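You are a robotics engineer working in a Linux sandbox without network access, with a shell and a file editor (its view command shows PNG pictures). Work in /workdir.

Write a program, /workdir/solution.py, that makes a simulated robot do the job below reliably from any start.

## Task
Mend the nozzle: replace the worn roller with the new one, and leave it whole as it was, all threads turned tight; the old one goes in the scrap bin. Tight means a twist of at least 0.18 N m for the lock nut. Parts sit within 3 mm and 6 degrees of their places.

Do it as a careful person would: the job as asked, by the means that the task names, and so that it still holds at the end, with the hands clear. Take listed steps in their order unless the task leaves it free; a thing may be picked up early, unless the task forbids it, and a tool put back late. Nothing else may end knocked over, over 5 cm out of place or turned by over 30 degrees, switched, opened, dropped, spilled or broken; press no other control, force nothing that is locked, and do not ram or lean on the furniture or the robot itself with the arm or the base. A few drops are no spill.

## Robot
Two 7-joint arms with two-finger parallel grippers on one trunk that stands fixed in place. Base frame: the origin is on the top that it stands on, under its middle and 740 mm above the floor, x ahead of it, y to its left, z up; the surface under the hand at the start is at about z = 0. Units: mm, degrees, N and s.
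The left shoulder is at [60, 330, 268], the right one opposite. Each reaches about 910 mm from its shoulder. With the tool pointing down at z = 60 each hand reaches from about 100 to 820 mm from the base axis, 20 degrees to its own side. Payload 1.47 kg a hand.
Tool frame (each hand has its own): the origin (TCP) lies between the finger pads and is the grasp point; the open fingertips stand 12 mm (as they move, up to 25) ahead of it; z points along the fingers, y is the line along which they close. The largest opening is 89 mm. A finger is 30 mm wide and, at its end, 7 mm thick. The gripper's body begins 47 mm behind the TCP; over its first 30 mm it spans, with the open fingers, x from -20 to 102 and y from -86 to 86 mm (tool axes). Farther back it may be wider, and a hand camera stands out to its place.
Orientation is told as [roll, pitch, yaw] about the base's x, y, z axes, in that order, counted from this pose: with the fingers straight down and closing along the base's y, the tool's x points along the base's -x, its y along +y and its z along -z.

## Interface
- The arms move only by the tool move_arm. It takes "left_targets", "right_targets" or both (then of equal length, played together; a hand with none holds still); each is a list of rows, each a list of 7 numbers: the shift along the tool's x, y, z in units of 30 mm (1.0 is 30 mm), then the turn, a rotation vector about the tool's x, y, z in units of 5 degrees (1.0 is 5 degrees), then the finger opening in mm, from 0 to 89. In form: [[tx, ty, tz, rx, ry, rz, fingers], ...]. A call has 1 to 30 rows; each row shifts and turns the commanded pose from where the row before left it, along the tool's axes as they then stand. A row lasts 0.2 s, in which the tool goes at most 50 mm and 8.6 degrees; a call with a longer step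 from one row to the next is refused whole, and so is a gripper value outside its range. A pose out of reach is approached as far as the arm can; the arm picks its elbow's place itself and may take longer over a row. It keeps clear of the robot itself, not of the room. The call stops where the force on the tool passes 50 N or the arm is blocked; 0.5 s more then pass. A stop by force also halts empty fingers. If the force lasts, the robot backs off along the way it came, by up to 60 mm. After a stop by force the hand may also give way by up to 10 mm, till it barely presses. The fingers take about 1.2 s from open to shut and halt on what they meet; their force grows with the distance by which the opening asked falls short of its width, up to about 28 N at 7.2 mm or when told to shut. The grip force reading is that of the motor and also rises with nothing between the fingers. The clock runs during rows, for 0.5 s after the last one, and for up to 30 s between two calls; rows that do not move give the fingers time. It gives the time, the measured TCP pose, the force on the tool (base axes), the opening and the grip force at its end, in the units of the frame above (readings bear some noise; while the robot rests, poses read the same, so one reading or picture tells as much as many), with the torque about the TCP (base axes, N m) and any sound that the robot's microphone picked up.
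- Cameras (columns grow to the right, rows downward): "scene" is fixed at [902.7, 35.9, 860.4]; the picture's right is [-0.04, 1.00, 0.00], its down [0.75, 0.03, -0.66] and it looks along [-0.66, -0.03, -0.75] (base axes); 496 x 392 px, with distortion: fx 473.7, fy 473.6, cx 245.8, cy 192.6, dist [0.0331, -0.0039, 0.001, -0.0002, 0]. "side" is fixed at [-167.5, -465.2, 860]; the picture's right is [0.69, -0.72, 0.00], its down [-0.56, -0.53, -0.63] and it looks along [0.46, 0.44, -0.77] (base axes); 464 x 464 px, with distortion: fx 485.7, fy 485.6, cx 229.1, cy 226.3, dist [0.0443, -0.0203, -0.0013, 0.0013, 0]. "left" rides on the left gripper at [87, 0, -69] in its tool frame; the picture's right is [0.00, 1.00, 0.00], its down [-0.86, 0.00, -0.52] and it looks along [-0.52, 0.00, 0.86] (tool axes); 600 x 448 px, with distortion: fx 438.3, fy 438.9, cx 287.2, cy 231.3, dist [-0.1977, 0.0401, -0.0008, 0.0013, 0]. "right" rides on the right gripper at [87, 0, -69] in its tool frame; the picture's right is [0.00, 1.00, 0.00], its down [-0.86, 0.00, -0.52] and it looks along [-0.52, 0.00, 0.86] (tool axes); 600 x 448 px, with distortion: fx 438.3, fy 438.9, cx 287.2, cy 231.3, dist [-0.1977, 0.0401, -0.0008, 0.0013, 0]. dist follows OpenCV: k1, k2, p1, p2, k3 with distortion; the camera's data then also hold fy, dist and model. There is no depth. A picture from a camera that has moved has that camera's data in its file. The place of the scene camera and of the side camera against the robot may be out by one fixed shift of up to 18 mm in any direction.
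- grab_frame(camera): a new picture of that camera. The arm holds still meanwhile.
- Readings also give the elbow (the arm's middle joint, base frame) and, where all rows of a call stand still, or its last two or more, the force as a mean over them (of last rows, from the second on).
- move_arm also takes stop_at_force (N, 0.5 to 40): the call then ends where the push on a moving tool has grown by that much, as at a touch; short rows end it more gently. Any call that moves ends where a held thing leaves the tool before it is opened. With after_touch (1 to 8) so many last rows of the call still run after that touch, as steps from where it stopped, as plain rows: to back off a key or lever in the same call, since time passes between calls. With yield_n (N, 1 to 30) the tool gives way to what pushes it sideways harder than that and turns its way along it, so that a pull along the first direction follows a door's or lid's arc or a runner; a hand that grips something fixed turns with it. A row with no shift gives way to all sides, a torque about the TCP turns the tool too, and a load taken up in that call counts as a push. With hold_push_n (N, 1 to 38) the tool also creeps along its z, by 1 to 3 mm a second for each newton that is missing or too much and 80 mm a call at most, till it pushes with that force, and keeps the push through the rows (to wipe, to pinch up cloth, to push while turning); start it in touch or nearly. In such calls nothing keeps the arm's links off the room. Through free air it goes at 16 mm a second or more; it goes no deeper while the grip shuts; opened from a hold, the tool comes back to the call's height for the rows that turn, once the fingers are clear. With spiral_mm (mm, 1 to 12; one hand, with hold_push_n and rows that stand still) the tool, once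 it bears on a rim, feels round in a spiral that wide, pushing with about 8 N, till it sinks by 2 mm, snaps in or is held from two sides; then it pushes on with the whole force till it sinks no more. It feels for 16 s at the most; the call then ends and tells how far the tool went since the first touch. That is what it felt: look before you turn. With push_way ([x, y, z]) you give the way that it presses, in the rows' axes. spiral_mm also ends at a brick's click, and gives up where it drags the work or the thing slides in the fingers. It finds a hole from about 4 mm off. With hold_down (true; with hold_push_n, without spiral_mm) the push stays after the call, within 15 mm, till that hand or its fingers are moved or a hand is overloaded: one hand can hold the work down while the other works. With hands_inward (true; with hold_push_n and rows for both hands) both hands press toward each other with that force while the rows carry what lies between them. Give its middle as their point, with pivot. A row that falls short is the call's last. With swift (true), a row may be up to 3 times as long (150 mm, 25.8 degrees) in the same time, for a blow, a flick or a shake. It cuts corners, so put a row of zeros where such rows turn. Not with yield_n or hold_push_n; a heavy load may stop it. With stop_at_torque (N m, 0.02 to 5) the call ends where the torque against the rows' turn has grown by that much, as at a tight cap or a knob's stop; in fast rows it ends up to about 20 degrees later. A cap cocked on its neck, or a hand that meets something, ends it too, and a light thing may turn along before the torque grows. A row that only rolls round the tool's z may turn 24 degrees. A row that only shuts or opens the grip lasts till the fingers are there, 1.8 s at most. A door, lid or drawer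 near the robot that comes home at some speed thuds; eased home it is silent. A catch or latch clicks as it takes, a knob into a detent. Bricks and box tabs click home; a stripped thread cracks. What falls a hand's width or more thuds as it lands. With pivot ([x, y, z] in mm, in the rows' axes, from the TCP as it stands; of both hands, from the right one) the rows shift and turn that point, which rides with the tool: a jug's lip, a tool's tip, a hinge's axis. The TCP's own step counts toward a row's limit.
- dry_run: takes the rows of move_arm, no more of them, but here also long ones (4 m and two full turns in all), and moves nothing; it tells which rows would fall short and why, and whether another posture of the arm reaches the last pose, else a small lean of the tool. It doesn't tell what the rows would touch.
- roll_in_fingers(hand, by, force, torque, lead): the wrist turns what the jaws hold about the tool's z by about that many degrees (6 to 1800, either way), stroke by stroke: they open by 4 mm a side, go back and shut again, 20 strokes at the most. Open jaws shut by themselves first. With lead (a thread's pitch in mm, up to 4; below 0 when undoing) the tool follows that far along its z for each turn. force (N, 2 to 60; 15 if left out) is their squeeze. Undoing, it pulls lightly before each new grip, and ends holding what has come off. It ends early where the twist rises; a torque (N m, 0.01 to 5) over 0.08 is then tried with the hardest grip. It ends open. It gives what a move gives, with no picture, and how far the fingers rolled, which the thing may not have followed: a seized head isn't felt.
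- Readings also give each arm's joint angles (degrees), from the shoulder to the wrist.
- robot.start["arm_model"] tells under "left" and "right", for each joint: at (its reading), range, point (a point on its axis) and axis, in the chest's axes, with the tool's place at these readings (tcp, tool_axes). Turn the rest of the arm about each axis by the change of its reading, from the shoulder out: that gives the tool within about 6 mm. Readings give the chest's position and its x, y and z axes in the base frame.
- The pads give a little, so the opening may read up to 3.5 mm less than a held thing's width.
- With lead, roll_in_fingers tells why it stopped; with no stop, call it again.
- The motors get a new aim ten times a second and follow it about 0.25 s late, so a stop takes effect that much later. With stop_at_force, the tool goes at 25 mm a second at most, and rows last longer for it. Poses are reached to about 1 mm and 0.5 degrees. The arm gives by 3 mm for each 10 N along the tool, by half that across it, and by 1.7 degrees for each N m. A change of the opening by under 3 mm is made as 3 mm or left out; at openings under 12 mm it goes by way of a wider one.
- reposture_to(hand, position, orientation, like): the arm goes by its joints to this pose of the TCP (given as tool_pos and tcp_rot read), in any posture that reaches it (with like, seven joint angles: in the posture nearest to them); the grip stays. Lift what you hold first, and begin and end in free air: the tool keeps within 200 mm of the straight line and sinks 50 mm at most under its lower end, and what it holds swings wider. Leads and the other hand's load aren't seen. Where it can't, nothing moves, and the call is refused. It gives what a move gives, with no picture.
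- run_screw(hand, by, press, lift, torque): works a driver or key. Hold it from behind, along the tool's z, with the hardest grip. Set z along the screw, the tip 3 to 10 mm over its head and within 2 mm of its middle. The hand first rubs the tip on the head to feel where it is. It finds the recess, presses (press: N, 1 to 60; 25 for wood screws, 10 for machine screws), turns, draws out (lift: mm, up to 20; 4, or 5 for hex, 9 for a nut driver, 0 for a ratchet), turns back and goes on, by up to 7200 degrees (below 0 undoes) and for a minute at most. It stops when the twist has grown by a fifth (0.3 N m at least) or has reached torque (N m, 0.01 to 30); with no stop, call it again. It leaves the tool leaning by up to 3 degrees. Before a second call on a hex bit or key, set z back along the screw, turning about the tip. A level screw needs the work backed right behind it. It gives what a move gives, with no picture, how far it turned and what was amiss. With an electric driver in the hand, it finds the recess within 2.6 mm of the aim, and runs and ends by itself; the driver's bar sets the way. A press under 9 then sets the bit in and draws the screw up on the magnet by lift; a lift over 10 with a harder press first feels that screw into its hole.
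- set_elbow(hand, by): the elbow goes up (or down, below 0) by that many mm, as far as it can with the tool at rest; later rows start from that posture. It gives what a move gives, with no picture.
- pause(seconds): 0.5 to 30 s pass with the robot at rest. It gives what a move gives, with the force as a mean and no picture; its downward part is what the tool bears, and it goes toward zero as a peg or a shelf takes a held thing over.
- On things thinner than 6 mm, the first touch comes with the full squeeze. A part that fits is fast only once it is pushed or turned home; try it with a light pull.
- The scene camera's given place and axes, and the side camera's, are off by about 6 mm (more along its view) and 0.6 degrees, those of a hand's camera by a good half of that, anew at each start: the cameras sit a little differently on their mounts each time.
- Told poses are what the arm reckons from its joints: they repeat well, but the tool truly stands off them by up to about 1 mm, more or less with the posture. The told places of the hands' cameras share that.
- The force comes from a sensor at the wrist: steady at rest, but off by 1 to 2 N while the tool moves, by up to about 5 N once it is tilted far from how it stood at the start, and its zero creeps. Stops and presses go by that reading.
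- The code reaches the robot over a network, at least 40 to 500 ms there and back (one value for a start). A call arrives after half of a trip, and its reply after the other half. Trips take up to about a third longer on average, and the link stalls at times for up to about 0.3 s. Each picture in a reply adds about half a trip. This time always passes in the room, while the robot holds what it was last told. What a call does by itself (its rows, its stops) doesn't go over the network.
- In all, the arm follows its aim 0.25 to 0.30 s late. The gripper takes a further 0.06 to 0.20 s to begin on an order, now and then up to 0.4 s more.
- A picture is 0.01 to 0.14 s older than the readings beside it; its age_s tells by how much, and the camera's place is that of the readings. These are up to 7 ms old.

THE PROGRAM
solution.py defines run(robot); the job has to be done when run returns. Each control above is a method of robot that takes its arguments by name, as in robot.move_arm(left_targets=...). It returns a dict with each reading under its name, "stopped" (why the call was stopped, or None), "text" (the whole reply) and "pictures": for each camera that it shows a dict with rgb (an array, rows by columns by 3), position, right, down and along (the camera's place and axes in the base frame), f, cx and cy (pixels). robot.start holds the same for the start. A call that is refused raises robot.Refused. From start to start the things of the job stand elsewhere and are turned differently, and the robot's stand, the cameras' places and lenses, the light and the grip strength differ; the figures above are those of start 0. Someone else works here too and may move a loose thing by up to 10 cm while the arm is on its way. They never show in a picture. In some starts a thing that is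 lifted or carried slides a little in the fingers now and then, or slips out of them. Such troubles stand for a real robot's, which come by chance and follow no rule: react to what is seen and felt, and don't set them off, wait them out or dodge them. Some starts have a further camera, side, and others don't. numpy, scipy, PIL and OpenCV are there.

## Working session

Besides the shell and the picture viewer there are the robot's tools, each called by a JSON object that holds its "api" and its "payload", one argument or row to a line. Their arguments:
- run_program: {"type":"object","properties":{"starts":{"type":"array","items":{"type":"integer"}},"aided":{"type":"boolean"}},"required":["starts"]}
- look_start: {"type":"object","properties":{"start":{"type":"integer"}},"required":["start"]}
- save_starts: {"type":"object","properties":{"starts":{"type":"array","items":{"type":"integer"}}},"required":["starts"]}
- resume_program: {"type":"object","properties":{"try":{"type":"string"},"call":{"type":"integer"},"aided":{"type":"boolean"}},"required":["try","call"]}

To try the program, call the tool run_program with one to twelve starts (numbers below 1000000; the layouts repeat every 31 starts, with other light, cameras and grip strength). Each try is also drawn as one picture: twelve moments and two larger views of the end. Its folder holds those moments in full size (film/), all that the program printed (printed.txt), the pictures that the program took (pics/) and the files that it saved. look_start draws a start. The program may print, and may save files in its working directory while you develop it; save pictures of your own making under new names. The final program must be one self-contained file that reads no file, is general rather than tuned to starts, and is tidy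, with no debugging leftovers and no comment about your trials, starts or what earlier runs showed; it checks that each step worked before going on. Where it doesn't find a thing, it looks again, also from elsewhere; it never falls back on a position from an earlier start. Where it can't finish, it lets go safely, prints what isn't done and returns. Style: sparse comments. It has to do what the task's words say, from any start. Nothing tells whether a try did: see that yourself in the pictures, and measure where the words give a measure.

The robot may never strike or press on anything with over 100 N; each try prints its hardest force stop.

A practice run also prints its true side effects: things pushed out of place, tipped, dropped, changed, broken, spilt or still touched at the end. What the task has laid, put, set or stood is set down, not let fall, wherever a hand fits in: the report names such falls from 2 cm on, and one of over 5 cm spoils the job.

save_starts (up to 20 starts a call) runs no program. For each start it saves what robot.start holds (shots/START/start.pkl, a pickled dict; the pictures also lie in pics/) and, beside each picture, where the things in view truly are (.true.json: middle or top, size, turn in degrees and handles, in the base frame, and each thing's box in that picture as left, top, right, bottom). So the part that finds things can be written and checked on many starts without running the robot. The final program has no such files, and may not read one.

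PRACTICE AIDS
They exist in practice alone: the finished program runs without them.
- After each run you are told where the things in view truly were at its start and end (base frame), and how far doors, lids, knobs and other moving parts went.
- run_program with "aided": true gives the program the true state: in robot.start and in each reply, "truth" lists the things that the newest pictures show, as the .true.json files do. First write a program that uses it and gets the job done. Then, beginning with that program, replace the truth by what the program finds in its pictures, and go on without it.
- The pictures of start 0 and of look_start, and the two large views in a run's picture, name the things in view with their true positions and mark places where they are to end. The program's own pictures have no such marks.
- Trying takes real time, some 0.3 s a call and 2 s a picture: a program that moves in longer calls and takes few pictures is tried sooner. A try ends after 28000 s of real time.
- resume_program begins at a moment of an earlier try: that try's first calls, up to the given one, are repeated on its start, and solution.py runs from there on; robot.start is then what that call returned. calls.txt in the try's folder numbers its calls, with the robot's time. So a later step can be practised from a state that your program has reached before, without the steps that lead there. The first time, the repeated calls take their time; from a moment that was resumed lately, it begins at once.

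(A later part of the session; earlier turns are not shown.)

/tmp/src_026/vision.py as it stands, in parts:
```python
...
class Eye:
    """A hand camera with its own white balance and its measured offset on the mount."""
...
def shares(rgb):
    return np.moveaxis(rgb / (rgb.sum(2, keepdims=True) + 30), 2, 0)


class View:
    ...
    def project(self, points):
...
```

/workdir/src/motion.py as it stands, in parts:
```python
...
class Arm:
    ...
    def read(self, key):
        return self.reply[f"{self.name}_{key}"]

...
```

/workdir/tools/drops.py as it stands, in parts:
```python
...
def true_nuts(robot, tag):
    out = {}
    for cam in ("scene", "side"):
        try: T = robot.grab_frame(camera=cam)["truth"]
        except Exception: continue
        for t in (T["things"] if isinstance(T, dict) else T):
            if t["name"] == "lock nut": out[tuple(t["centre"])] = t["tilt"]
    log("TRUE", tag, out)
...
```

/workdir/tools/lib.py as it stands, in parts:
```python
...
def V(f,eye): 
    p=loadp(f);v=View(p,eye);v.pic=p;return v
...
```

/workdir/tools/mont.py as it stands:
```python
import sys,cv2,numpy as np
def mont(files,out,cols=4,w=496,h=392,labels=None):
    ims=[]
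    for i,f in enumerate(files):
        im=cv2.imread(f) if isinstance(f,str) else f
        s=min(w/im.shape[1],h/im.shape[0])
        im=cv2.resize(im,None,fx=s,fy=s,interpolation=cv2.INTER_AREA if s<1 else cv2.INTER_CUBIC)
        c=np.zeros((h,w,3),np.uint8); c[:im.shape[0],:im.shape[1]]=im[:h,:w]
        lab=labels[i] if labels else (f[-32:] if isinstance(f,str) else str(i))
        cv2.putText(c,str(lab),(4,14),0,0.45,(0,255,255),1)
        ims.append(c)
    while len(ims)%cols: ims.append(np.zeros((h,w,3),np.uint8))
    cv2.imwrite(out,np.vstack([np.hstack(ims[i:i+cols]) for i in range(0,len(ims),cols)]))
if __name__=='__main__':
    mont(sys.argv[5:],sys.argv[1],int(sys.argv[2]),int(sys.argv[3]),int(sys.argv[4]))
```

```bash
cd /workdir; for s in 3 4; do echo "--- $s"; grep -v "^cal\|^elbow\|^pull\|^pick" runs/027_start$s/log.txt | sed 's/ F [-0-9 .]* T [-0-9 .]* w/ w/; s/lock nut/nut/g; s/stopped in row.*//' | cut -c1-190; done
```

```text
--- 3
loc nut <352.6 -54.7 48.3 / -1.2 0.3 44.9> 0.92
hover nut (0.1 0.1 0.5) 0.97
park nut -0.3 [r t193 p 380 59.8 30.8 w25.3 STOP] <384 56 12.1 / 0 0 45> 3.3 0.22 (-12.9 59.6 72.9 115.3 -66.8 63.4 -43)
loc nut <385.4 57.6 12 / -0.3 -1.3 49.7> 0.93
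== off 209.6 call 107
loc nut <385.4 57.1 13 / 1.1 0.8 -53.2> 0.9
hover nut (-0.8 0.2 -0.4) 0.93
TRUE drop 1 {(407.0, 34.0, 9.0): 180, (353.0, -205.0, 46.0): 0}
== dropped 233.1 call 123
loc nut <407.8 34 9.9 / -0.2 -0 -12.9> 1
fetch 0 <405.2 32.5 33.1 / 0 0 30> 0
hover nut (0.2 0.3 0.8) 0.46
park nut 0 [l t276 p 405.3 50.5 33.2 w26.0 STOP] <408 52 12.1 / 0 0 30> 0.45 0.14 (37.7 15.3 1.3 134.4 -0.8 30.1 -110.3)
TRUE after {}
loc nut <409.1 52.3 6.8 / 178 0.8 -170.5> 0.91
fetch 180 <407.9 56.8 29.3 / 0 -18 -75> 1.94
hover nut (-0.2 -0.1 -0.2) 0.76
slip [l t305 p 388.4 322.3 57.4 w0.0 STOP] 
!! Setback: the nut slipped out of the fingers.
TRUE after {(382.0, 289.0, 9.0): 180, (353.0, -205.0, 46.0): 0}
loc nut <384.3 289.8 6.1 / -178.3 -1.7 -132> 0.94
fetch 180 <388 292 29.5 / 0 20 30> 0
hover nut (-0.4 0.5 -0.4) 0.92
park nut 0.09 [l t343 p 392.1 417 30.2 w25.5 STOP] <392 412 5.5 / 180 0 -90> 33.74 19.9 (68.1 -55.7 -99.7 145 -52.2 50.7 -77.7)
TRUE after {}
loc nut <392.7 412.8 5.1 / 177 0.9 -145.8> 0.94
fetch 180 <392.7 408.2 29.3 / 0 -18 90> 0
hover nut (-0.5 -0.8 -0.8) 0.82
park nut 2.16 [l t374 p 391.7 433.7 25.7 w25.5 STOP] <392 412 13.4 / 180 -77 -90> 17.88 58.9 (-18.1 34.6 -25.3 122 50.3 86.1 -168.5)
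TRUE after {(393.0, 417.0, 13.0): 90, (353.0, -205.0, 46.0): 0}
loc nut <395 415.1 14.6 / 178.1 88 85.8> 0.98
fetch 92 <394.6 405.8 31.7 / 0 -18 87.7> 0
hover nut (-0.5 0.2 0.5) 0.94
park nut -1.41 [l t406 p 395.8 433.5 25.1 w25.3 STOP] <396 416 13.2 / 0 -13 90> 2.92 61 (-34.1 33.9 -8.7 120.7 44.4 82.3 -164.1)
TRUE after {(396.0, 418.0, 9.0): 0, (353.0, -205.0, 46.0): 0}
loc nut <397.4 419.7 11.6 / 0.7 -0.1 -15> 0.94
hover nut (-0 -0.5 -0.1) 1
TRUE drop 2 {(391.0, 353.0, 9.0): 0, (353.0, -205.0, 46.0): 0}
== dropped 436.3 call 238
loc nut <392 354.5 12.5 / 0.5 2.3 -90.4> 0.99
hover nut (0.4 -0 -0.8) 1
slip [l t462 p 386.6 305.4 109.7 w0.0 STOP] 
!! Setback: the nut slipped out of the fingers.
TRUE after {(378.0, 373.0, 9.0): 180, (353.0, -205.0, 46.0): 0}
loc nut <379.2 374.1 11.9 / -0.7 0.1 -92.4> 0.86
hover nut (0.4 0.5 0.4) 0.44
!! Setback: the nut has moved.
TRUE after {(378.0, 373.0, 9.0): 180, (353.0, -205.0, 46.0): 0}
loc nut <379.1 374.1 6.6 / -177.1 0.4 169.4> 0.94
fetch 180 <379.1 369.5 29.3 / 0 -18 90> 0
hover nut (-0.6 0.2 -0.3) 0.82
park nut 2.02 [l t506 p 383.7 398.4 25.3 w25.5 STOP] <384 376 13.4 / 180 -77 -90> 17.72 59.1 (-9.3 32.7 -30.6 128.1 54.5 85.3 -169.9)
TRUE after {(383.0, 381.0, 13.0): 90, (353.0, -205.0, 46.0): 0}
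loc nut <384.2 379.3 13.6 / 172.3 -86.8 -82.8> 0.98
fetch 93.13 <384.1 370 31.8 / 0 -18 89.5> 0
hover nut (-0.7 -1 0.4) 0.99
park nut -0.04 [l t536 p 384.2 397.5 24.8 w25.3 STOP] <384 380 13.2 / 0 -13 90> 2.77 62.3 (-24.7 31.9 -15.6 126.9 49.9 82.6 -167.5)
TRUE after {(385.0, 381.0, 9.0): 0, (353.0, -205.0, 46.0): 0}
loc nut <386 382.8 12.4 / 1.1 -6.4 89.8> 0.93
hover nut (-0.1 -0.5 -0.6) 1
!! Setback: the fingers missed the nut.
TRUE after {(452.0, 340.0, 10.0): 43, (353.0, -205.0, 46.0): 0}
loc nut <455.5 341.1 14.2 / 1.2 77.8 -34> 0.79
fetch 77.76 <447.6 346.6 32.3 / 0 35 144.8> 26.3
hover nut (-0.4 -0.7 0.2) 0.45
park nut 0.33 [l t603 p 408.5 360.6 24.8 w27.5 STOP] <408 340 12.8 / -0 -46 90> 13.58 66.5 (80.3 -66.6 -119.1 130.2 -5.4 57.3 -119.8)
TRUE after {(405.0, 344.0, 9.0): 0, (353.0, -205.0, 46.0): 0}
unwind [l t611 p 399.6 309.9 196.7 w88.4] (127.1 31.7 -133.8 141.7 31.9 68.9 -130.4)
loc nut <406.6 345.4 12.7 / 1.4 0 -15> 0.94
hover nut (-0.3 0.2 -0.3) 1
TRUE drop 3 {(438.0, 358.0, 9.0): 180, (353.0, -205.0, 46.0): 0}
== dropped 642.2 call 357
unseen nut [l t651 p 401.7 221.1 215.5 w88.9]
loc nut <439.2 359.3 6.1 / 178.1 -0.8 135.5> 0.97
fetch 180 <436.3 360.1 26.5 / 0 0 -15> 6.45
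hover nut (0.3 -0.3 0.7) 0.93
park nut -0.2 [l t682 p 405.6 363.2 26.4 w25.3 STOP] <408 360 5.5 / 180 0 120> 32.05 0.2 (-39.8 3.2 33.5 154.4 -4.1 22.9 117.4)
TRUE after {(407.0, 360.0, 9.0): 180, (353.0, -205.0, 46.0): 0}
loc nut <408.2 361.5 6.5 / -177.5 2.1 124.3> 0.99
fetch 180 <405.9 365.4 29.3 / 0 -18 -60> 0
hover nut (-0.4 0 -0.2) 0.78
park nut 2.58 [l t719 p 341.2 462.7 25.5 w25.3 STOP] <352 444 13.4 / 180 -77 -60> 20.96 59.4 (-28.3 24.7 -28.9 141.5 63.1 77.1 -169.7)
TRUE after {(351.0, 449.0, 13.0): 90, (353.0, -205.0, 46.0): 0}
loc nut <353.9 447.4 15.2 / 179.1 88.5 118.9> 1
fetch 91.54 <358.5 439.3 31.7 / 0 -18 119.8> 0
hover nut (-0.6 -0.1 0.2) 0.99
park nut -0.73 [l t750 p 343.5 462.6 25.4 w25.3 STOP] <352 448 13.2 / 0 -13 120> 2.6 60.3 (-41.2 23.3 -16.1 141.2 60.2 73.5 -167.7)
TRUE after {(352.0, 449.0, 9.0): 0, (353.0, -205.0, 46.0): 0}
loc nut <352.8 450.4 12.8 / 1 0.1 15.2> 0.98
hover nut (-0.2 0.2 -0.8) 1
TRUE drop 4 {(386.0, 101.0, 9.0): 0, (353.0, -205.0, 46.0): 0}
== dropped 784.3 call 435
loc nut <386.7 100.7 10.4 / 2.6 -2.2 58.1> 0.9
unwind [l t794 p 302 494.9 350.5 w88.9] (-108.9 82 142.8 121.3 -48.4 126.8 31)
hover nut (1.1 0.7 1.4) 0.85
TRUE drop 5 {(386.0, 136.0, 9.0): 180, (353.0, -205.0, 46.0): 0}
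== dropped 829.4 call 455
loc nut <388.2 136.7 6.5 / 177.9 -0.6 151.3> 0.94
fetch 180 <389.4 141.1 29.3 / 0 -18 -105> 5.99
hover nut (-0.4 -0.3 -0.8) 0.76
!! Setback: the fingers can't get at the nut.
TRUE after {(386.0, 136.0, 9.0): 180, (353.0, -205.0, 46.0): 0}
loc nut <388.4 136.7 6.5 / -178 -0.7 153.3> 0.96
fetch 180 <389.6 141.1 29.3 / 0 -18 -105> 5.79
hover nut (-0.5 -0.5 -1) 0.78
!! Setback: the fingers can't get at the nut.
TRUE after {(386.0, 136.0, 9.0): 180, (353.0, -205.0, 46.0): 0}
loc nut <388.3 136.5 5.9 / -178 -1.3 177.8> 0.96
fetch 180 <389.4 140.9 29.3 / 0 -18 -105> 5.91
hover nut (-0.4 -0.2 -0.8) 0.76
!! Setback: the fingers can't get at the nut.
TRUE after {(386.0, 136.0, 9.0): 180, (353.0, -205.0, 46.0): 0}
loc nut <388.1 136.5 5.3 / -178.7 -0.8 153.6> 0.97
fetch 180 <391.9 138.7 29.5 / 0 20 30> 0
hover nut (-0.1 0.8 -0.2) 0.83
park nut -1.3 [l t923 p 388.1 378.7 28.9 w25.3 STOP] <388 376 5.5 / 180 0 -90> 36.37 20.1 (14.8 4.5 -31.1 150.8 37.6 37.2 -139)
TRUE after {(388.0, 375.0, 9.0): 180, (353.0, -205.0, 46.0): 0}
loc nut <389.2 375.8 6 / 177.2 0.3 -145.1> 0.96
fetch 180 <389.2 371.2 29.3 / 0 -18 90> 0
hover nut (-0.7 -0.3 -0.3) 0.8
park nut 2.94 [l t952 p 387.9 398.7 25.7 w25.3 STOP] <388 376 13.4 / 180 -77 -90> 19.13 59 (-17.7 30.8 -21.5 127.7 51.4 81.7 -167.3)
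TRUE after {(388.0, 381.0, 13.0): 90, (353.0, -205.0, 46.0): 0}
loc nut <389.6 379.9 12.9 / -167.3 88.3 102.2> 0.93
fetch 91.7 <389.5 370.5 31.7 / 0 -18 89.5> 0
hover nut (-0.3 -0.4 -0) 0.96
park nut -0.68 [l t983 p 387.7 396.8 25.2 w25.3 STOP] <388 380 13.2 / 0 -13 90> 2.64 60.8 (-31.4 30 -7.8 127.7 47.1 78.4 -164)
TRUE after {(388.0, 381.0, 9.0): 0, (353.0, -205.0, 46.0): 0}
loc nut <389 383.2 11.8 / 0.3 -7.6 89.5> 0.94
hover nut (0.1 -0.7 0.2) 1
TRUE drop 6 {(360.0, 41.0, 9.0): 0, (353.0, -205.0, 46.0): 0}
== dropped 1017.1 call 564
--- 4
unwind [r t59 p 313.9 70.5 199.8 w88.9] (-60.5 -5.6 116.7 118.7 5.8 59 -94.3)
loc nut <352.8 -5.6 48.2 / -1 -0.8 44.9> 0.92
hover nut (-0.7 -0 0.1) 0.99
park nut -0.49 [r t250 p 401.4 -115.4 30.5 w25.2 STOP] <400 -120 12.1 / 0 0 -15> 3.12 0.22 (-47.6 49 78.4 137.5 -66.1 54 2.6)
unwind [r t257 p 408.5 -88.5 195.5 w86.1] (-82.5 23.4 118.6 135.3 -20 51.2 -25.9)
loc nut <400.8 -119.6 11.4 / -0.2 0.3 44.1> 0.92
== off 269.4 call 116
loc nut <400.9 -119.8 11.5 / -1.3 -1.2 -24.5> 0.94
hover nut (0.1 0 0.1) 1
TRUE drop 1 {(352.0, 146.0, 46.0): 0, (433.0, -174.0, 13.0): 90}
== dropped 295.8 call 132
loc nut <434 -177.5 11.6 / -8.4 88.3 -100.4> 0.93
fetch 88.29 <431 -177.4 33.7 / -0 0 -2> 0.6
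hover nut (-0.2 0.7 0.8) 0.89
slip [r t326 p 382.6 -207.7 101.9 w0.0 STOP] 
!! Setback: the nut slipped out of the fingers.
TRUE after {(352.0, 146.0, 46.0): 0, (407.0, -218.0, 9.0): 180}
loc nut <407.8 -217.3 5.7 / -177.4 -0.2 -93.5> 0.97
fetch 180 <404.5 -220.5 29.3 / 0 -18 45> 0
hover nut (0 0.4 0) 0.79
park nut 22.28 [r t366 p 342.4 -221.2 45.5 w25.5 STOP] <352 -240 13.4 / 180 -77 -60> 19.72 58.5 (-44.1 -54.5 110.3 152.4 3 41.4 116.6)
park nut 2.85 [r t379 p 347.7 -273.8 26 w25.5 STOP] <348 -296 13.4 / 180 -77 -90> 20.38 58.7 (-73.2 -49.7 119.5 140.3 0.3 55.9 129.1)
TRUE after {(352.0, 146.0, 46.0): 0, (347.0, -290.0, 13.0): 90}
unwind [r t388 p 338.9 -327.6 200 w88.4] (-109.7 59.3 130.1 148.5 -45.7 88.7 151.8)
loc nut <348 -292.7 13.2 / 177.4 88.3 88> 1
fetch 91.72 <348.1 -302.1 31.7 / 0 -18 90.6> 0
hover nut (-0.7 0.2 0.3) 1
park nut -0.73 [r t431 p 348 -312.7 25.9 w25.2 STOP] <348 -296 13.2 / 0 -13 -90> 2.6 60.6 (-19.3 21.2 -11.4 144.4 56.4 71.8 -168.9)
TRUE after {(352.0, 146.0, 46.0): 0, (348.0, -299.0, 9.0): 0}
loc nut <348.5 -299.1 11.7 / -0.4 -5.9 -90.2> 1
hover nut (0 -0.2 -0.2) 1
TRUE drop 2 {(352.0, 146.0, 46.0): 0, (353.0, -172.0, 13.0): 90}
== dropped 467.1 call 212
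unseen nut [r t478 p 324.9 10.4 215.1 w88.9]
loc nut <353.6 -174.3 13 / -160.1 82.8 108.5> 0.81
fetch 96.73 <353.4 -183.7 32.1 / 0 -18 88.5> 0
hover nut (-0.2 -0.8 0.8) 0.93
!! Setback: the nut was held up on its way.
TRUE after {(352.0, 146.0, 46.0): 0, (381.0, -164.0, 13.0): 90}
unwind [r t518 p 384 -164.4 123.9 w32.5] (-57.7 7.7 115.7 155.1 -81.2 70.3 148.9)
loc nut <379.2 -161.5 12.5 / 4.8 88.2 155.2> 0.97
fetch 88.21 <371.1 -156.9 31.7 / -0 -18 -29.6> 0
hover nut (0.6 -0.7 -0.1) 0.94
!! Setback: the fingers missed the nut.
TRUE after {(352.0, 146.0, 46.0): 0, (310.0, -196.0, 13.0): 90}
loc nut <312.8 -194.2 12.9 / -139.7 88.7 -106.9> 0.95
fetch 90.97 <311.2 -191.7 33.6 / 0 0 -57.2> 0
hover nut (0.3 -0.3 0.3) 0.93
park nut 0.35 [r t598 p 316.2 -281.5 28.2 w17.7 STOP] <312 -296 12.8 / -0 -46 90> 12.82 45.1 (-26.1 20.6 61.8 149 -55.2 71.6 81.9)
TRUE after {(352.0, 146.0, 46.0): 0, (312.0, -296.0, 10.0): 43}
loc nut <313.5 -297.3 12.3 / 4.7 -44.6 89.9> 1
fetch 44.78 <314.6 -306.6 31.9 / 0 -18 96.7> 0
hover nut (-0.6 -0.2 -0.1) 1
park nut -0.36 [r t641 p 312.7 -303.5 31.8 w26.0 STOP] <312 -296 12.1 / 0 0 -90> 0.43 26.5 (29.9 -12.7 -41.2 168 35.4 31.7 -132.3)
TRUE after {(352.0, 146.0, 46.0): 0, (312.0, -296.0, 9.0): 0}
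loc nut <313.2 -296.2 10.7 / -0.9 0.2 15> 0.97
hover nut (0.3 -0.2 0.4) 1
TRUE drop 3 {(352.0, 146.0, 46.0): 0, (362.0, -141.0, 9.0): 180}
== dropped 674.6 call 306
loc nut <362.3 -141.4 4.7 / -178.6 0.9 -171.3> 0.95
fetch 180 <358.4 -139.1 29.3 / 0 -18 -30> 0
hover nut (0.1 0.5 -0.2) 0.85
park nut 3.08 [r t722 p 363.5 -273.1 26.1 w26.0 STOP] <364 -296 13.4 / 180 -77 -90> 22.56 58.8 (-5 35.7 45 132 -59 90.3 175)
TRUE after {(352.0, 146.0, 46.0): 0, (366.0, -289.0, 13.0): 90}
loc nut <367.1 -292.7 13.8 / -179.7 88.4 88.6> 0.99
fetch 91.58 <366.8 -302 31.7 / 0 -18 88.4> 0
hover nut (-0.8 0.4 0) 1
park nut -0.01 [r t760 p 367.8 -278.8 26.8 w25.2 STOP] <368 -296 13.2 / 0 -13 90> 2.58 60.8 (5.9 32 33.4 131.8 -55.9 86.2 172.1)
TRUE after {(352.0, 146.0, 46.0): 0, (367.0, -293.0, 9.0): 0}
loc nut <368.2 -292.3 10.7 / -0.2 -5.7 90.1> 0.97
hover nut (0.1 -0.7 0.8) 1
TRUE drop 4 {(352.0, 146.0, 46.0): 0, (379.0, -250.0, 13.0): 90}
== dropped 798.1 call 363
unseen nut [r t809 p 324.2 10.6 215.1 w88.9]
loc nut <383.1 -248.8 13.5 / -170.8 87.4 -177.9> 0.99
fetch 92.54 <378.8 -248.2 33.5 / 0 20 172.9> 0
hover nut (0 -1.6 1.2) 0.8
park nut -0 [r t841 p 384.5 -277.2 24.2 w25.2 STOP] <384 -296 12.8 / -0 -46 90> 13.45 66.2 (33.5 33.2 5.9 126.6 -48 81.9 165.9)
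TRUE after {(352.0, 146.0, 46.0): 0, (384.0, -294.0, 10.0): 45}
loc nut <385 -295.3 11.5 / 1.4 -46.2 89.8> 1
fetch 46.2 <385.3 -304.6 31.9 / 0 -18 91.8> 0
hover nut (-0.4 -0.6 0.1) 1
park nut 0.03 [r t878 p 383.8 -288.5 31.7 w25.2 STOP] <384 -296 12.1 / 0 0 90> 0.32 28.4 (33.9 5.9 -13.3 149 -38.5 42.9 143.2)
TRUE after {(352.0, 146.0, 46.0): 0, (383.0, -297.0, 9.0): 0}
loc nut <383.8 -296.4 11.1 / 0.4 0.3 -14> 0.96
hover nut (0.1 -0.2 0.4) 1
TRUE drop 5 {(352.0, 146.0, 46.0): 0, (363.0, -101.0, 9.0): 0}
== dropped 914.8 call 421
loc nut <363.9 -100.4 11.3 / 0.4 -0.9 8.2> 0.94
hover nut (0.2 -0.4 -0.1) 0.97
TRUE drop 6 {(352.0, 146.0, 46.0): 0, (360.0, -154.0, 9.0): 0}
== dropped 948.5 call 438
```

```bash
cd /workdir; for s in 8 21; do echo "--- $s"; grep -v "^cal\|^elbow\|^pull\|^hover" runs/027_start$s/log.txt | sed 's/ F [-0-9 .]* T [-0-9 .]* w/ w/; s/lock nut/nut/g; s/stopped in row.*//; s/(352.0, -*[0-9]*.0, 46.0): 0//' | cut -c1-170 | awk '!/^unseen/ || ++n%4==0' | head -125; done
```

```text
--- 8
loc nut <352.7 -205.7 49.6 / -0.9 -0.4 -28.5> 0.84
park nut 0.28 [r t178 p 357.9 -315.2 31.2 w25.1 STOP] <356 -320 12.1 / 0 0 -15> 2.9 0.14 (6.8 -6.3 -4.2 163.8 -1.3 22.6 -71.2)
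loc nut <357.3 -319.7 12.1 / -1 -0.6 -14.3> 0.93
== off 186.1 call 98
loc nut <357.2 -319.9 12.1 / 0.8 0.6 59.8> 0.91
pick nut [r t198 p 357.6 -314.9 33 w35.6] 32.1
TRUE drop 1 {, (356.0, -225.0, 47.0): 43}
== dropped 208 call 114
loc nut <357 -222.7 48.3 / -23.4 5.1 -1.1> 0.74
fetch 0 <361.8 -214.4 67.2 / 0 35 60> 7.39
!! Setback: the nut has moved.
TRUE after {, (356.0, -225.0, 47.0): 43}
unwind [r t231 p 333.4 -246.4 232.2 w88.7] (-118.2 38.2 145.4 142.3 -22.5 79.9 175.5)
loc nut <357.1 -222.8 49.2 / 3.7 40.2 89.1> 0.86
fetch 40.36 <358.2 -213.6 68.3 / -0 -18 -96.6> 16.71
pick nut [r t256 p 358.6 -212.5 71.6 w36.3 STOP] 68.28
!! Setback: the fingers can't get at the nut.
TRUE after {, (356.0, -225.0, 47.0): 43}
loc nut <356.9 -223.2 49.7 / 0.2 -43.6 -96.6> 0.99
fetch 43.61 <357.9 -213.9 68.7 / 0 -18 -96.3> 18.04
pick nut [r t272 p 358.2 -212.9 71.8 w36.0 STOP] 68.74
!! Setback: the fingers can't get at the nut.
TRUE after {, (356.0, -225.0, 47.0): 43}
loc nut <357 -223 50.3 / -0.1 -44.2 -96.3> 0.99
fetch 44.23 <357.3 -220 71.3 / 0 0 -96.4> 11.61
pick nut [r t287 p 357.1 -219.7 71.6 w36.0] 71.28
park nut -0.18 [r t305 p 355.8 -333.6 29.7 w25.1 STOP] <356 -320 12.1 / 0 0 -90> 2.53 44.3 (36.8 21.4 -61.8 147.7 62.6 70.4 -166.1)
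TRUE after {, (356.0, -320.0, 9.0): 0}
loc nut <356.7 -320.1 11.7 / 0.7 -0.2 22.3> 0.92
pick nut [r t322 p 356.6 -315.8 32.4 w36.3] 31.66
TRUE drop 2 {, (395.0, -306.0, 9.0): 180}
== dropped 330.4 call 182
loc nut <395.7 -305.8 6.9 / -177.4 0.6 -165.5> 0.95
fetch 180 <392.5 -309 29.3 / 0 -18 45> 0
pick nut [r t355 p 392.3 -309.3 29.5 w35.6] 29.27
park nut 2.59 [r t375 p 395.9 -342.2 26 w26.0 STOP] <396 -320 13.4 / 180 -77 90> 17.61 59 (-22.6 25.9 -8.3 134 53.7 73.3 -163.1)
TRUE after {, (393.0, -327.0, 13.0): 90}
loc nut <393.4 -323.7 12.7 / 178.9 88.5 -92.6> 0.98
fetch 91.46 <393.7 -314.4 31.7 / 0 -18 -91.5> 0.16
pick nut [r t393 p 394.2 -314.7 32.6 w35.3] 31.68
park nut -0.33 [r t406 p 392 -341.5 25.8 w25.1 STOP] <392 -324 13.2 / 0 -13 -90> 2.26 60.5 (-38.6 26.3 7 134.7 49.1 69.5 -161.1)
TRUE after {, (392.0, -326.0, 9.0): 0}
loc nut <392.9 -326.4 11.5 / -0.6 -7.6 -90.1> 0.99
pick nut [r t424 p 392.6 -321.5 32.3 w35.6] 31.47
TRUE drop 3 {, (478.0, -173.0, 9.0): 180}
== dropped 434.2 call 240
loc nut <476.6 -172.6 11.6 / 18.5 -2.3 84.6> 0.91
fetch 0 <469.8 -179.3 31 / 0 35 -135> 33.12
pick nut [r t456 p 469.1 -181.4 34.8 w35.6 STOP] 31.02
!! Setback: the fingers can't get at the nut.
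TRUE after {, (478.0, -173.0, 9.0): 180}
loc nut <477.7 -173.3 8.7 / -2.3 -2.6 -135> 0.96
fetch 180 <471 -180.1 30.1 / 0 35 -135> 33.12
pick nut [r t487 p 468.8 -181.5 34.1 w35.6 STOP] 30.07
!! Setback: the fingers can't get at the nut.
TRUE after {, (478.0, -173.0, 9.0): 180}
loc nut <478.4 -173.3 5.9 / 177.8 -0.8 45> 0.99
fetch 180 <471.6 -180.1 30.1 / 0 35 -135> 33.12
pick nut [r t517 p 469.3 -182 34.3 w35.6 STOP] 30.07
!! Setback: the fingers can't get at the nut.
TRUE after {, (478.0, -173.0, 9.0): 180}
loc nut <478.1 -173.2 6.7 / -177.1 -0.8 -95.5> 1
fetch 180 <471.3 -180 30.1 / 0 35 -135> 33.12
pick nut [r t547 p 469.3 -183.5 35.1 w35.6 STOP] 30.07
!! Setback: the fingers can't get at the nut.
TRUE after {, (478.0, -173.0, 9.0): 180}
loc nut <478.4 -173.1 6.6 / 177.6 -1.6 45> 0.99
fetch 180 <471.6 -179.8 30.1 / 0 35 -135> 33.12
pick nut [r t576 p 469.7 -181.5 34.6 w35.6 STOP] 30.07
!! Setback: the fingers can't get at the nut.
TRUE after {, (478.0, -173.0, 9.0): 180}
loc nut <478.3 -173.2 6.2 / 177.7 -1.2 45> 1
fetch 180 <471.6 -180 30.1 / 0 35 -135> 33.12
pick nut [r t606 p 469.5 -182.2 33.3 w36.0 STOP] 30.07
!! Setback: the fingers can't get at the nut.
TRUE after {, (478.0, -173.0, 9.0): 180}
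loc nut <478.1 -173.2 5.4 / -177.8 0.4 -114.7> 0.99
fetch 180 <471.3 -180 30.1 / 0 35 -135> 33.12
pick nut [r t637 p 469.7 -181.9 32.5 w35.6 STOP] 30.07
!! Setback: the fingers missed the nut.
TRUE after {, (485.0, -167.0, 9.0): 180}
!! LOST
loc nut <352.6 -54.6 48.9 / -0.9 -0.2 -57.3> 0.96
park nut -1.42 [r t782 p 381.4 59.6 30.3 w25.1 STOP] <384 56 12.1 / 0 0 30> 3.14 0.32 (-5.7 45.3 60.6 116.8 -52.5 50.9 -35)
loc nut <384.5 54.6 12 / 0.4 0.6 -45> 0.94
== off 799.4 call 426
loc nut <384.6 54.7 11.6 / 0.8 0.4 -44.8> 0.93
pick nut [l t813 p 379.4 53.1 32 w36.0] 31.57
TRUE drop 4 {(414.0, 41.0, 13.0): 90, (485.0, -167.0, 9.0): 180}
== dropped 822.5 call 442
loc nut <415.7 37.6 14.2 / 174.5 88.2 106.1> 1
fetch 91.84 <412.9 36.5 33.7 / 0 0 21.7> 0
pick nut [l t858 p 413 36.5 34.2 w36.3] 33.67
park nut 19.24 [l t881 p 181.7 -42.4 47 w17.7 STOP] <176 -56 12.8 / 0 -46 60> 18.77 45.8 (150.2 -49.4 -112.3 160.1 -25.9 -2.8 -155.7)
park nut 0.88 [l t898 p 406.2 57.7 34.8 w17.7 STOP] <408 56 12.5 / 90 -90 0> 20.37 2.2 (159.2 -26.6 -123.6 134.3 -37.1 34.8 -116.3)
TRUE after {(409.0, 56.0, 13.0): 90, (485.0, -167.0, 9.0): 180}
loc nut <409.2 52.3 14.1 / -0.4 87.4 -92.2> 1
fetch 87.41 <408.9 42.9 31.8 / 0 -18 88.2> 3.86
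pick nut [l t915 p 409 42.9 32 w36.3] 31.78
park nut 23.65 [l t931 p 400 50.2 51.1 w25.1 STOP] <408 64 13.2 / 0 -13 -120> 9.02 56.4 (114.8 57.4 -59.8 115.2 -1.5 60.4 118.2)
!! Setback: the nut was held up on its way.
TRUE after {}
loc nut <127 -133.1 6.2 / -177.5 0.9 109.6> 0.96
fetch 180 <130.2 -129.9 29.3 / 0 -18 -135> 0
pick nut [r t971 p 129.8 -129.5 29.7 w36.0] 29.27
park nut 2.96 [r t986 p 160 16.1 26.2 w25.1 STOP] <148 36 13.4 / 180 -77 120> 26.89 58.7 (34.4 13.8 12.8 156.1 99.8 53.4 -168.2)
heldup [r t989 p 166.4 -7.5 43.6 w31.3] <175.1 -9.7 44.4 / -179.4 -58.7 119.7> (31.7 7.7 10.9 160 94.6 55.6 -165)
!! Setback: the right hand was held up (out of reach).
TRUE after {(152.0, 26.0, 13.0): 73, (485.0, -167.0, 9.0): 180}
heldup [r t995 p 189.6 -67.9 152.4 w88.7] <300 -495 350 / 180 0 -0> (26.2 -42.2 8.3 176.1 73.8 58 -123.1)
!! Setback: the right hand was held up (out of reach).
TRUE after {(152.0, 26.0, 13.0): 73, (485.0, -167.0, 9.0): 180}
heldup [r t996 p 189.6 -67.8 152.4 w88.7] <300 -495 350 / 180 0 -0> (26.2 -42.1 8.3 176.1 73.8 58 -123.1)
!! Setback: the right hand was held up (out of reach).
TRUE after {(152.0, 26.0, 13.0): 73, (485.0, -167.0, 9.0): 180}
heldup [r t997 p 189.6 -67.8 152.4 w88.7] <300 -495 350 / 180 0 -0> (26.2 -42.2 8.3 176.1 73.8 58 -123.1)
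!! Setback: the right hand was held up (out of reach).
TRUE after {(152.0, 26.0, 13.0): 73, (485.0, -167.0, 9.0): 180}
heldup [r t998 p 189.6 -67.8 152.4 w88.7] <300 -495 350 / 180 0 -0> (26.2 -42.2 8.3 176.1 73.8 58 -123.1)
!! Setback: the right hand was held up (out of reach).
TRUE after {(152.0, 26.0, 13.0): 73, (485.0, -167.0, 9.0): 180}
!! LOST
heldup [r t999 p 189.6 -67.8 152.4 w88.7] <300 -495 350 / 180 0 -0> (26.2 -42.2 8.3 176.1 73.8 58 -123.1)
--- 21
loc nut <351.8 -105.7 49.5 / -1 -0.4 1.6> 0.94
park nut -0.82 [r t194 p 298.2 -199.4 29.9 w25.2 STOP] <296 -204 12.1 / 0 0 -15> 3.18 0.1 (-29.2 -22.5 69.4 166.2 45.8 30.1 -78)
loc nut <296.6 -203.1 11.7 / -1.9 -2.6 -53.6> 0.91
== off 203.8 call 103
loc nut <296.9 -203.3 11.6 / -1 -2.8 -53.4> 0.9
pick nut [r t217 p 297.3 -198.1 32.1 w35.3] 31.59
TRUE drop 1 {, (727.0, -385.0, 13.0): 90}
== dropped 226.7 call 119
unseen nut [r t245 p 371.6 -139.3 215.5 w88.8]
hint nut <715.8 -376.4 28.9 / -2 88.4 56.3>
hint nut <576.2 117.1 27 / -178.4 7.5 171.7>
unseen nut [l t310 p 630.6 171 313.9 w88.8]
loc nut <546.8 109.2 189.2 / -179.7 83.7 -11.5> 0.19
unwind [r t290 p 299.9 -494.8 351 w88.8] (113.9 39.6 -159.3 128.2 13.2 89.7 -50.1)
!! Setback: the nut is not to be seen.
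TRUE after {}
unseen nut [r t347 p 333.5 -91 216.1 w88.8]
unseen nut [r t367 p 587 -185.5 312 w88.8]
unwind [l t380 p 301.3 495.9 398.7 w88.8] (113 37 -159.8 118.7 12 96.3 -49.6)
hint nut <715.9 -376.4 29.2 / -0.6 88.3 57.5>
hint nut <574.3 117 28.2 / -176.1 2.4 174.9>
unseen nut [l t442 p 629.2 171.3 314.5 w88.8]
loc nut <540.6 107.4 193.9 / -176.2 2.1 174.8> 0.08
unwind [r t421 p 300.2 -495 350.6 w88.8] (106.1 41.7 -154.7 128 16.8 90.9 -54.1)
!! Setback: the nut is not to be seen.
TRUE after {}
unseen nut [r t478 p 333.3 -90.3 216.1 w88.8]
hint nut <716.4 -376.9 28.5 / -178.6 88.8 -122.2>
unseen nut [r t532 p 677.7 -444.3 314.5 w88.8]
hint nut <575.7 117.2 27.6 / -176.7 5.6 173.2>
loc nut <546.9 109.5 188.9 / -178.3 83.8 -9.2> 0.18
unseen nut [r t580 p 589.4 -118 315.3 w88.8]
!! Setback: the nut is not to be seen.
TRUE after {}
unseen nut [r t595 p 374.8 -131.7 216.3 w88.8]
hint nut <716.5 -376.5 28.6 / 1.5 89 56.8>
unseen nut [r t658 p 677.6 -443.7 314.7 w88.8]
hint nut <577.1 116.9 27.4 / -1.5 2.8 -9.3>
loc nut <541 106.4 193.9 / -1.2 3.6 -9.3> 0.08
unwind [r t662 p 299.4 -494.8 349.6 w88.8] (91.5 47.6 -147.3 127.7 24.1 94.6 -63.3)
unseen nut [r t707 p 587.7 -118.6 315.6 w88.8]
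!! Setback: the nut is not to be seen.
TRUE after {}
unseen nut [r t722 p 374.9 -131 215.8 w88.8]
unseen nut [r t743 p 501.9 -130.5 317.1 w88.8]
hint nut <716.7 -376.8 28.2 / 3.3 89.3 59.5>
hint nut <574.7 116.8 27.8 / -175.4 3.1 174.5>
loc nut <546.1 108.6 190.3 / 178.4 83.6 -15.3> 0.19
unwind [r t789 p 300.6 -496.2 350.9 w88.8] (95.9 45.1 -149.2 127.3 21.6 93.3 -60.2)
unseen nut [r t833 p 664.4 -98.6 315.1 w88.8]
!! Setback: the nut is not to be seen.
TRUE after {}
unseen nut [r t848 p 366.3 -99.3 215.7 w88.8]
unseen nut [r t866 p 589.2 -184.6 312.9 w88.8]
hint nut <715.4 -376.3 29.3 / -1.8 87.3 53.7>
hint nut <573.9 116.8 28.5 / -174.2 1.6 175.5>
unseen nut [l t938 p 627.7 171 315.2 w88.8]
loc nut <540.2 107.2 194.1 / -179.4 6.1 -165.2> 0.1
unwind [r t917 p 299.3 -495.5 349.9 w88.8] (95.1 45.9 -148.8 127.7 22 93.4 -60.7)
!! Setback: the nut is not to be seen.
TRUE after {}
unseen nut [r t974 p 333 -91.3 215.5 w88.8]
unseen nut [r t994 p 596.9 -36.7 316.3 w88.8]
hint nut <715.4 -376 29.9 / 0.1 89.4 56.9>
hint nut <575.8 116.9 26.8 / -177.5 6.3 171.6>
unseen nut [l t1062 p 650.1 97.8 314.3 w88.8]
loc nut <546.5 109.1 190.6 / -178.8 83.4 -9.6> 0.18
unwind [r t1044 p 299.4 -494 350.9 w88.8] (97.3 45.1 -149.9 127.7 21 93.2 -59.4)
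unseen nut [r t1097 p 588.4 29.5 315.1 w88.8]
!! Setback: the nut is not to be seen.
TRUE after {}
!! LOST
loc nut <351.6 47.1 47.7 / 1.1 -0.6 14.6> 0.93
park nut -0.62 [l t1272 p 177.1 52.6 30.9 w25.2 STOP] <176 48 12.1 / 0 0 -15> 4.53 0.14 (51.3 -6.1 17 163.4 4.5 22.3 139.3)
loc nut <175.9 48.3 12 / 0 0.9 -1.3> 0.97
== off 1280 call 686
loc nut <175.8 48.3 11.3 / -0 0.5 -75> 0.96
pick nut [l t1294 p 177.1 52.2 32.4 w35.9] 31.3
TRUE drop 2 {(344.0, 35.0, 51.0): 146}
== dropped 1304.8 call 702
loc nut <344.2 36.9 48.1 / 162.1 19.3 -156.9> 0.96
fetch 153.87 <353 33.2 67.7 / -0 35 -22.6> 9.1
pick nut [l t1327 p 355.3 31.9 71.1 w35.7 STOP] 67.72
!! Setback: the fingers can't get at the nut.
TRUE after {(343.0, 35.0, 51.0): 147}
loc nut <343.6 37.6 47.3 / 176.3 -31.2 67.9> 0.96
fetch 148.55 <351.9 32.9 66.3 / 0 35 -29.3> 18.49
pick nut [l t1344 p 354.9 30.9 71.6 w35.7 STOP] 66.25
!! Setback: the fingers can't get at the nut.
TRUE after {(342.0, 36.0, 51.0): 147}
loc nut <343 37.4 47.3 / 151.4 -11.7 127.9> 0.95
fetch 149.34 <351.2 32.4 66.2 / -0 35 -31.7> 25.27
pick nut [l t1360 p 355.2 30.1 71.6 w35.7 STOP] 66.24
!! Setback: the fingers can't get at the nut.
TRUE after {(342.0, 36.0, 51.0): 147}
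loc nut <343 37.5 47 / 150.6 9.6 165.9> 0.97
fetch 149.21 <351.3 32.6 65.9 / 0 35 -30.6> 22.34
pick nut [l t1377 p 355.3 30.5 71.6 w36.3 STOP] 65.94
!! Setback: the fingers can't get at the nut.
TRUE after {(342.0, 36.0, 51.0): 147}
loc nut <343.4 37.5 46.6 / 150.9 -11.7 128.7> 0.97
fetch 148.87 <351.6 32.5 65.6 / 0 35 -31.3> 23.8
pick nut [l t1394 p 355.1 30.5 71.8 w35.7 STOP] 65.57
!! Setback: the fingers can't get at the nut.
TRUE after {(342.0, 36.0, 51.0): 147}
loc nut <343.5 37.5 46.5 / 179.6 -31.2 58.7> 0.97
fetch 148.75 <351.6 32.5 65.4 / 0 35 -32.1> 25.45
pick nut [l t1411 p 356 30.1 71.2 w36.3 STOP] 65.4
!! Setback: the fingers can't get at the nut.
TRUE after {(342.0, 36.0, 51.0): 147}
loc nut <343.1 37.4 46.8 / 151.5 -11.7 128.8> 0.96
fetch 149.4 <351.4 32.5 65.7 / -0 35 -30.7> 22.36
pick nut [l t1428 p 355.1 30.6 71.7 w35.9 STOP] 65.74
!! Setback: the fingers can't get at the nut.
TRUE after {(342.0, 36.0, 51.0): 147}
!! LOST
```

```bash
cd /workdir; grep -n -i "stopped\|force" runs/027_start4/calls.txt | cut -c1-260 | grep -v "grown\|touch" | head -8; grep -h "^pick" runs/027_start3/log.txt | sed -n 14,19p; head -3 runs/027_start4/calls.txt | cut -c1-300; grep -n "^23[0-9]\|^22[0-9]" runs/027_start4/calls.txt | cut -c1-200
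```

```text
pick lock nut [l t665 p 436.5 359.8 26.5 F 0 0 -0 T -0.06 0 -0.01 w36.1] 26.5
pick lock nut [l t700 p 405.9 365.7 29.2 F -0 0 0 T -0.01 0 -0.02 w36.1] 29.27
pick lock nut [l t737 p 358.1 439.7 32.1 F 1 1 -1 T -0.06 0.08 0.04 w36.1] 31.69
pick lock nut [l t769 p 352.8 455.3 33.7 F 0 0 -0 T -0.04 0.01 -0.02 w35.6] 32.82
pick lock nut [l t821 p 384.6 100.8 31.3 F 0 0 0 T -0.03 0 -0.02 w36.1] 30.38
pick lock nut [l t851 p 389.8 142 33.1 F 0 -0 1 T 0.02 0.11 -0.02 w36.3 STOP] 29.27
1 0.9 s move_arm
2 6.4 s move_arm
3 8.1 s move_arm
220:220 489.4 s move_arm
221:221 489.6 s grab_frame
222:222 495.5 s move_arm
223:223 497.6 s move_arm
224:224 500.7 s move_arm
225:225 502.4 s move_arm
226:226 505.3 s move_arm
227:227 508.8 s move_arm
228:228 511.1 s move_arm
229:229 512.3 s move_arm
230:230 514.0 s move_arm
231:231 518.1 s move_arm
232:232 518.4 s grab_frame
233:233 518.9 s grab_frame
234:234 522.5 s move_arm
235:235 526.8 s reposture_to
236:236 530.0 s move_arm
237:237 530.3 s grab_frame
238:238 533.9 s move_arm
239:239 534.3 s grab_frame
```

```bash
cd /workdir; python3 - <<'E'
exec(open('tools/lib.py').read())
ims=[]
for s in [3,8,13,21,5,28,17,10,2,26,30,11]:
    e=Eye();c='right' if s%2 else 'left';v=V(f'shots/{s}/pics/000_{c}.png',e)
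    r,g,b=shares(cv2.GaussianBlur(v.rgb,(0,0),1.5))
    im=np.clip(v.rgb[...,::-1],0,255).astype(np.uint8).copy()
    for x,col in ((720,(0,255,0)),(740,(0,0,255)),(760,(255,0,0))):
        for u in v.project(np.c_[np.full(60,x),np.linspace(-700,700,60),np.zeros(60)]): cv2.circle(im,tuple(u.astype(int).tolist()),1,col,-1)
    ims+=[im[224:],cv2.cvtColor(np.clip((r-b)*1500+100,0,255).astype(np.uint8),cv2.COLOR_GRAY2BGR)[::2,::2]]
rows=[np.hstack([np.hstack(ims[i+j:i+j+2]) for j in (0,2)]) for i in range(0,len(ims),4)]
cv2.imwrite('/tmp/m.png',np.vstack(rows))
E
ls runs/027_start4/film | head -20
```

```text
00_0s.png
01_42s.png
02_106s.png
03_155s.png
04_242s.png
05_317s.png
06_459s.png
07_591s.png
08_679s.png
09_726s.png
10_882s.png
11_958s.png
```

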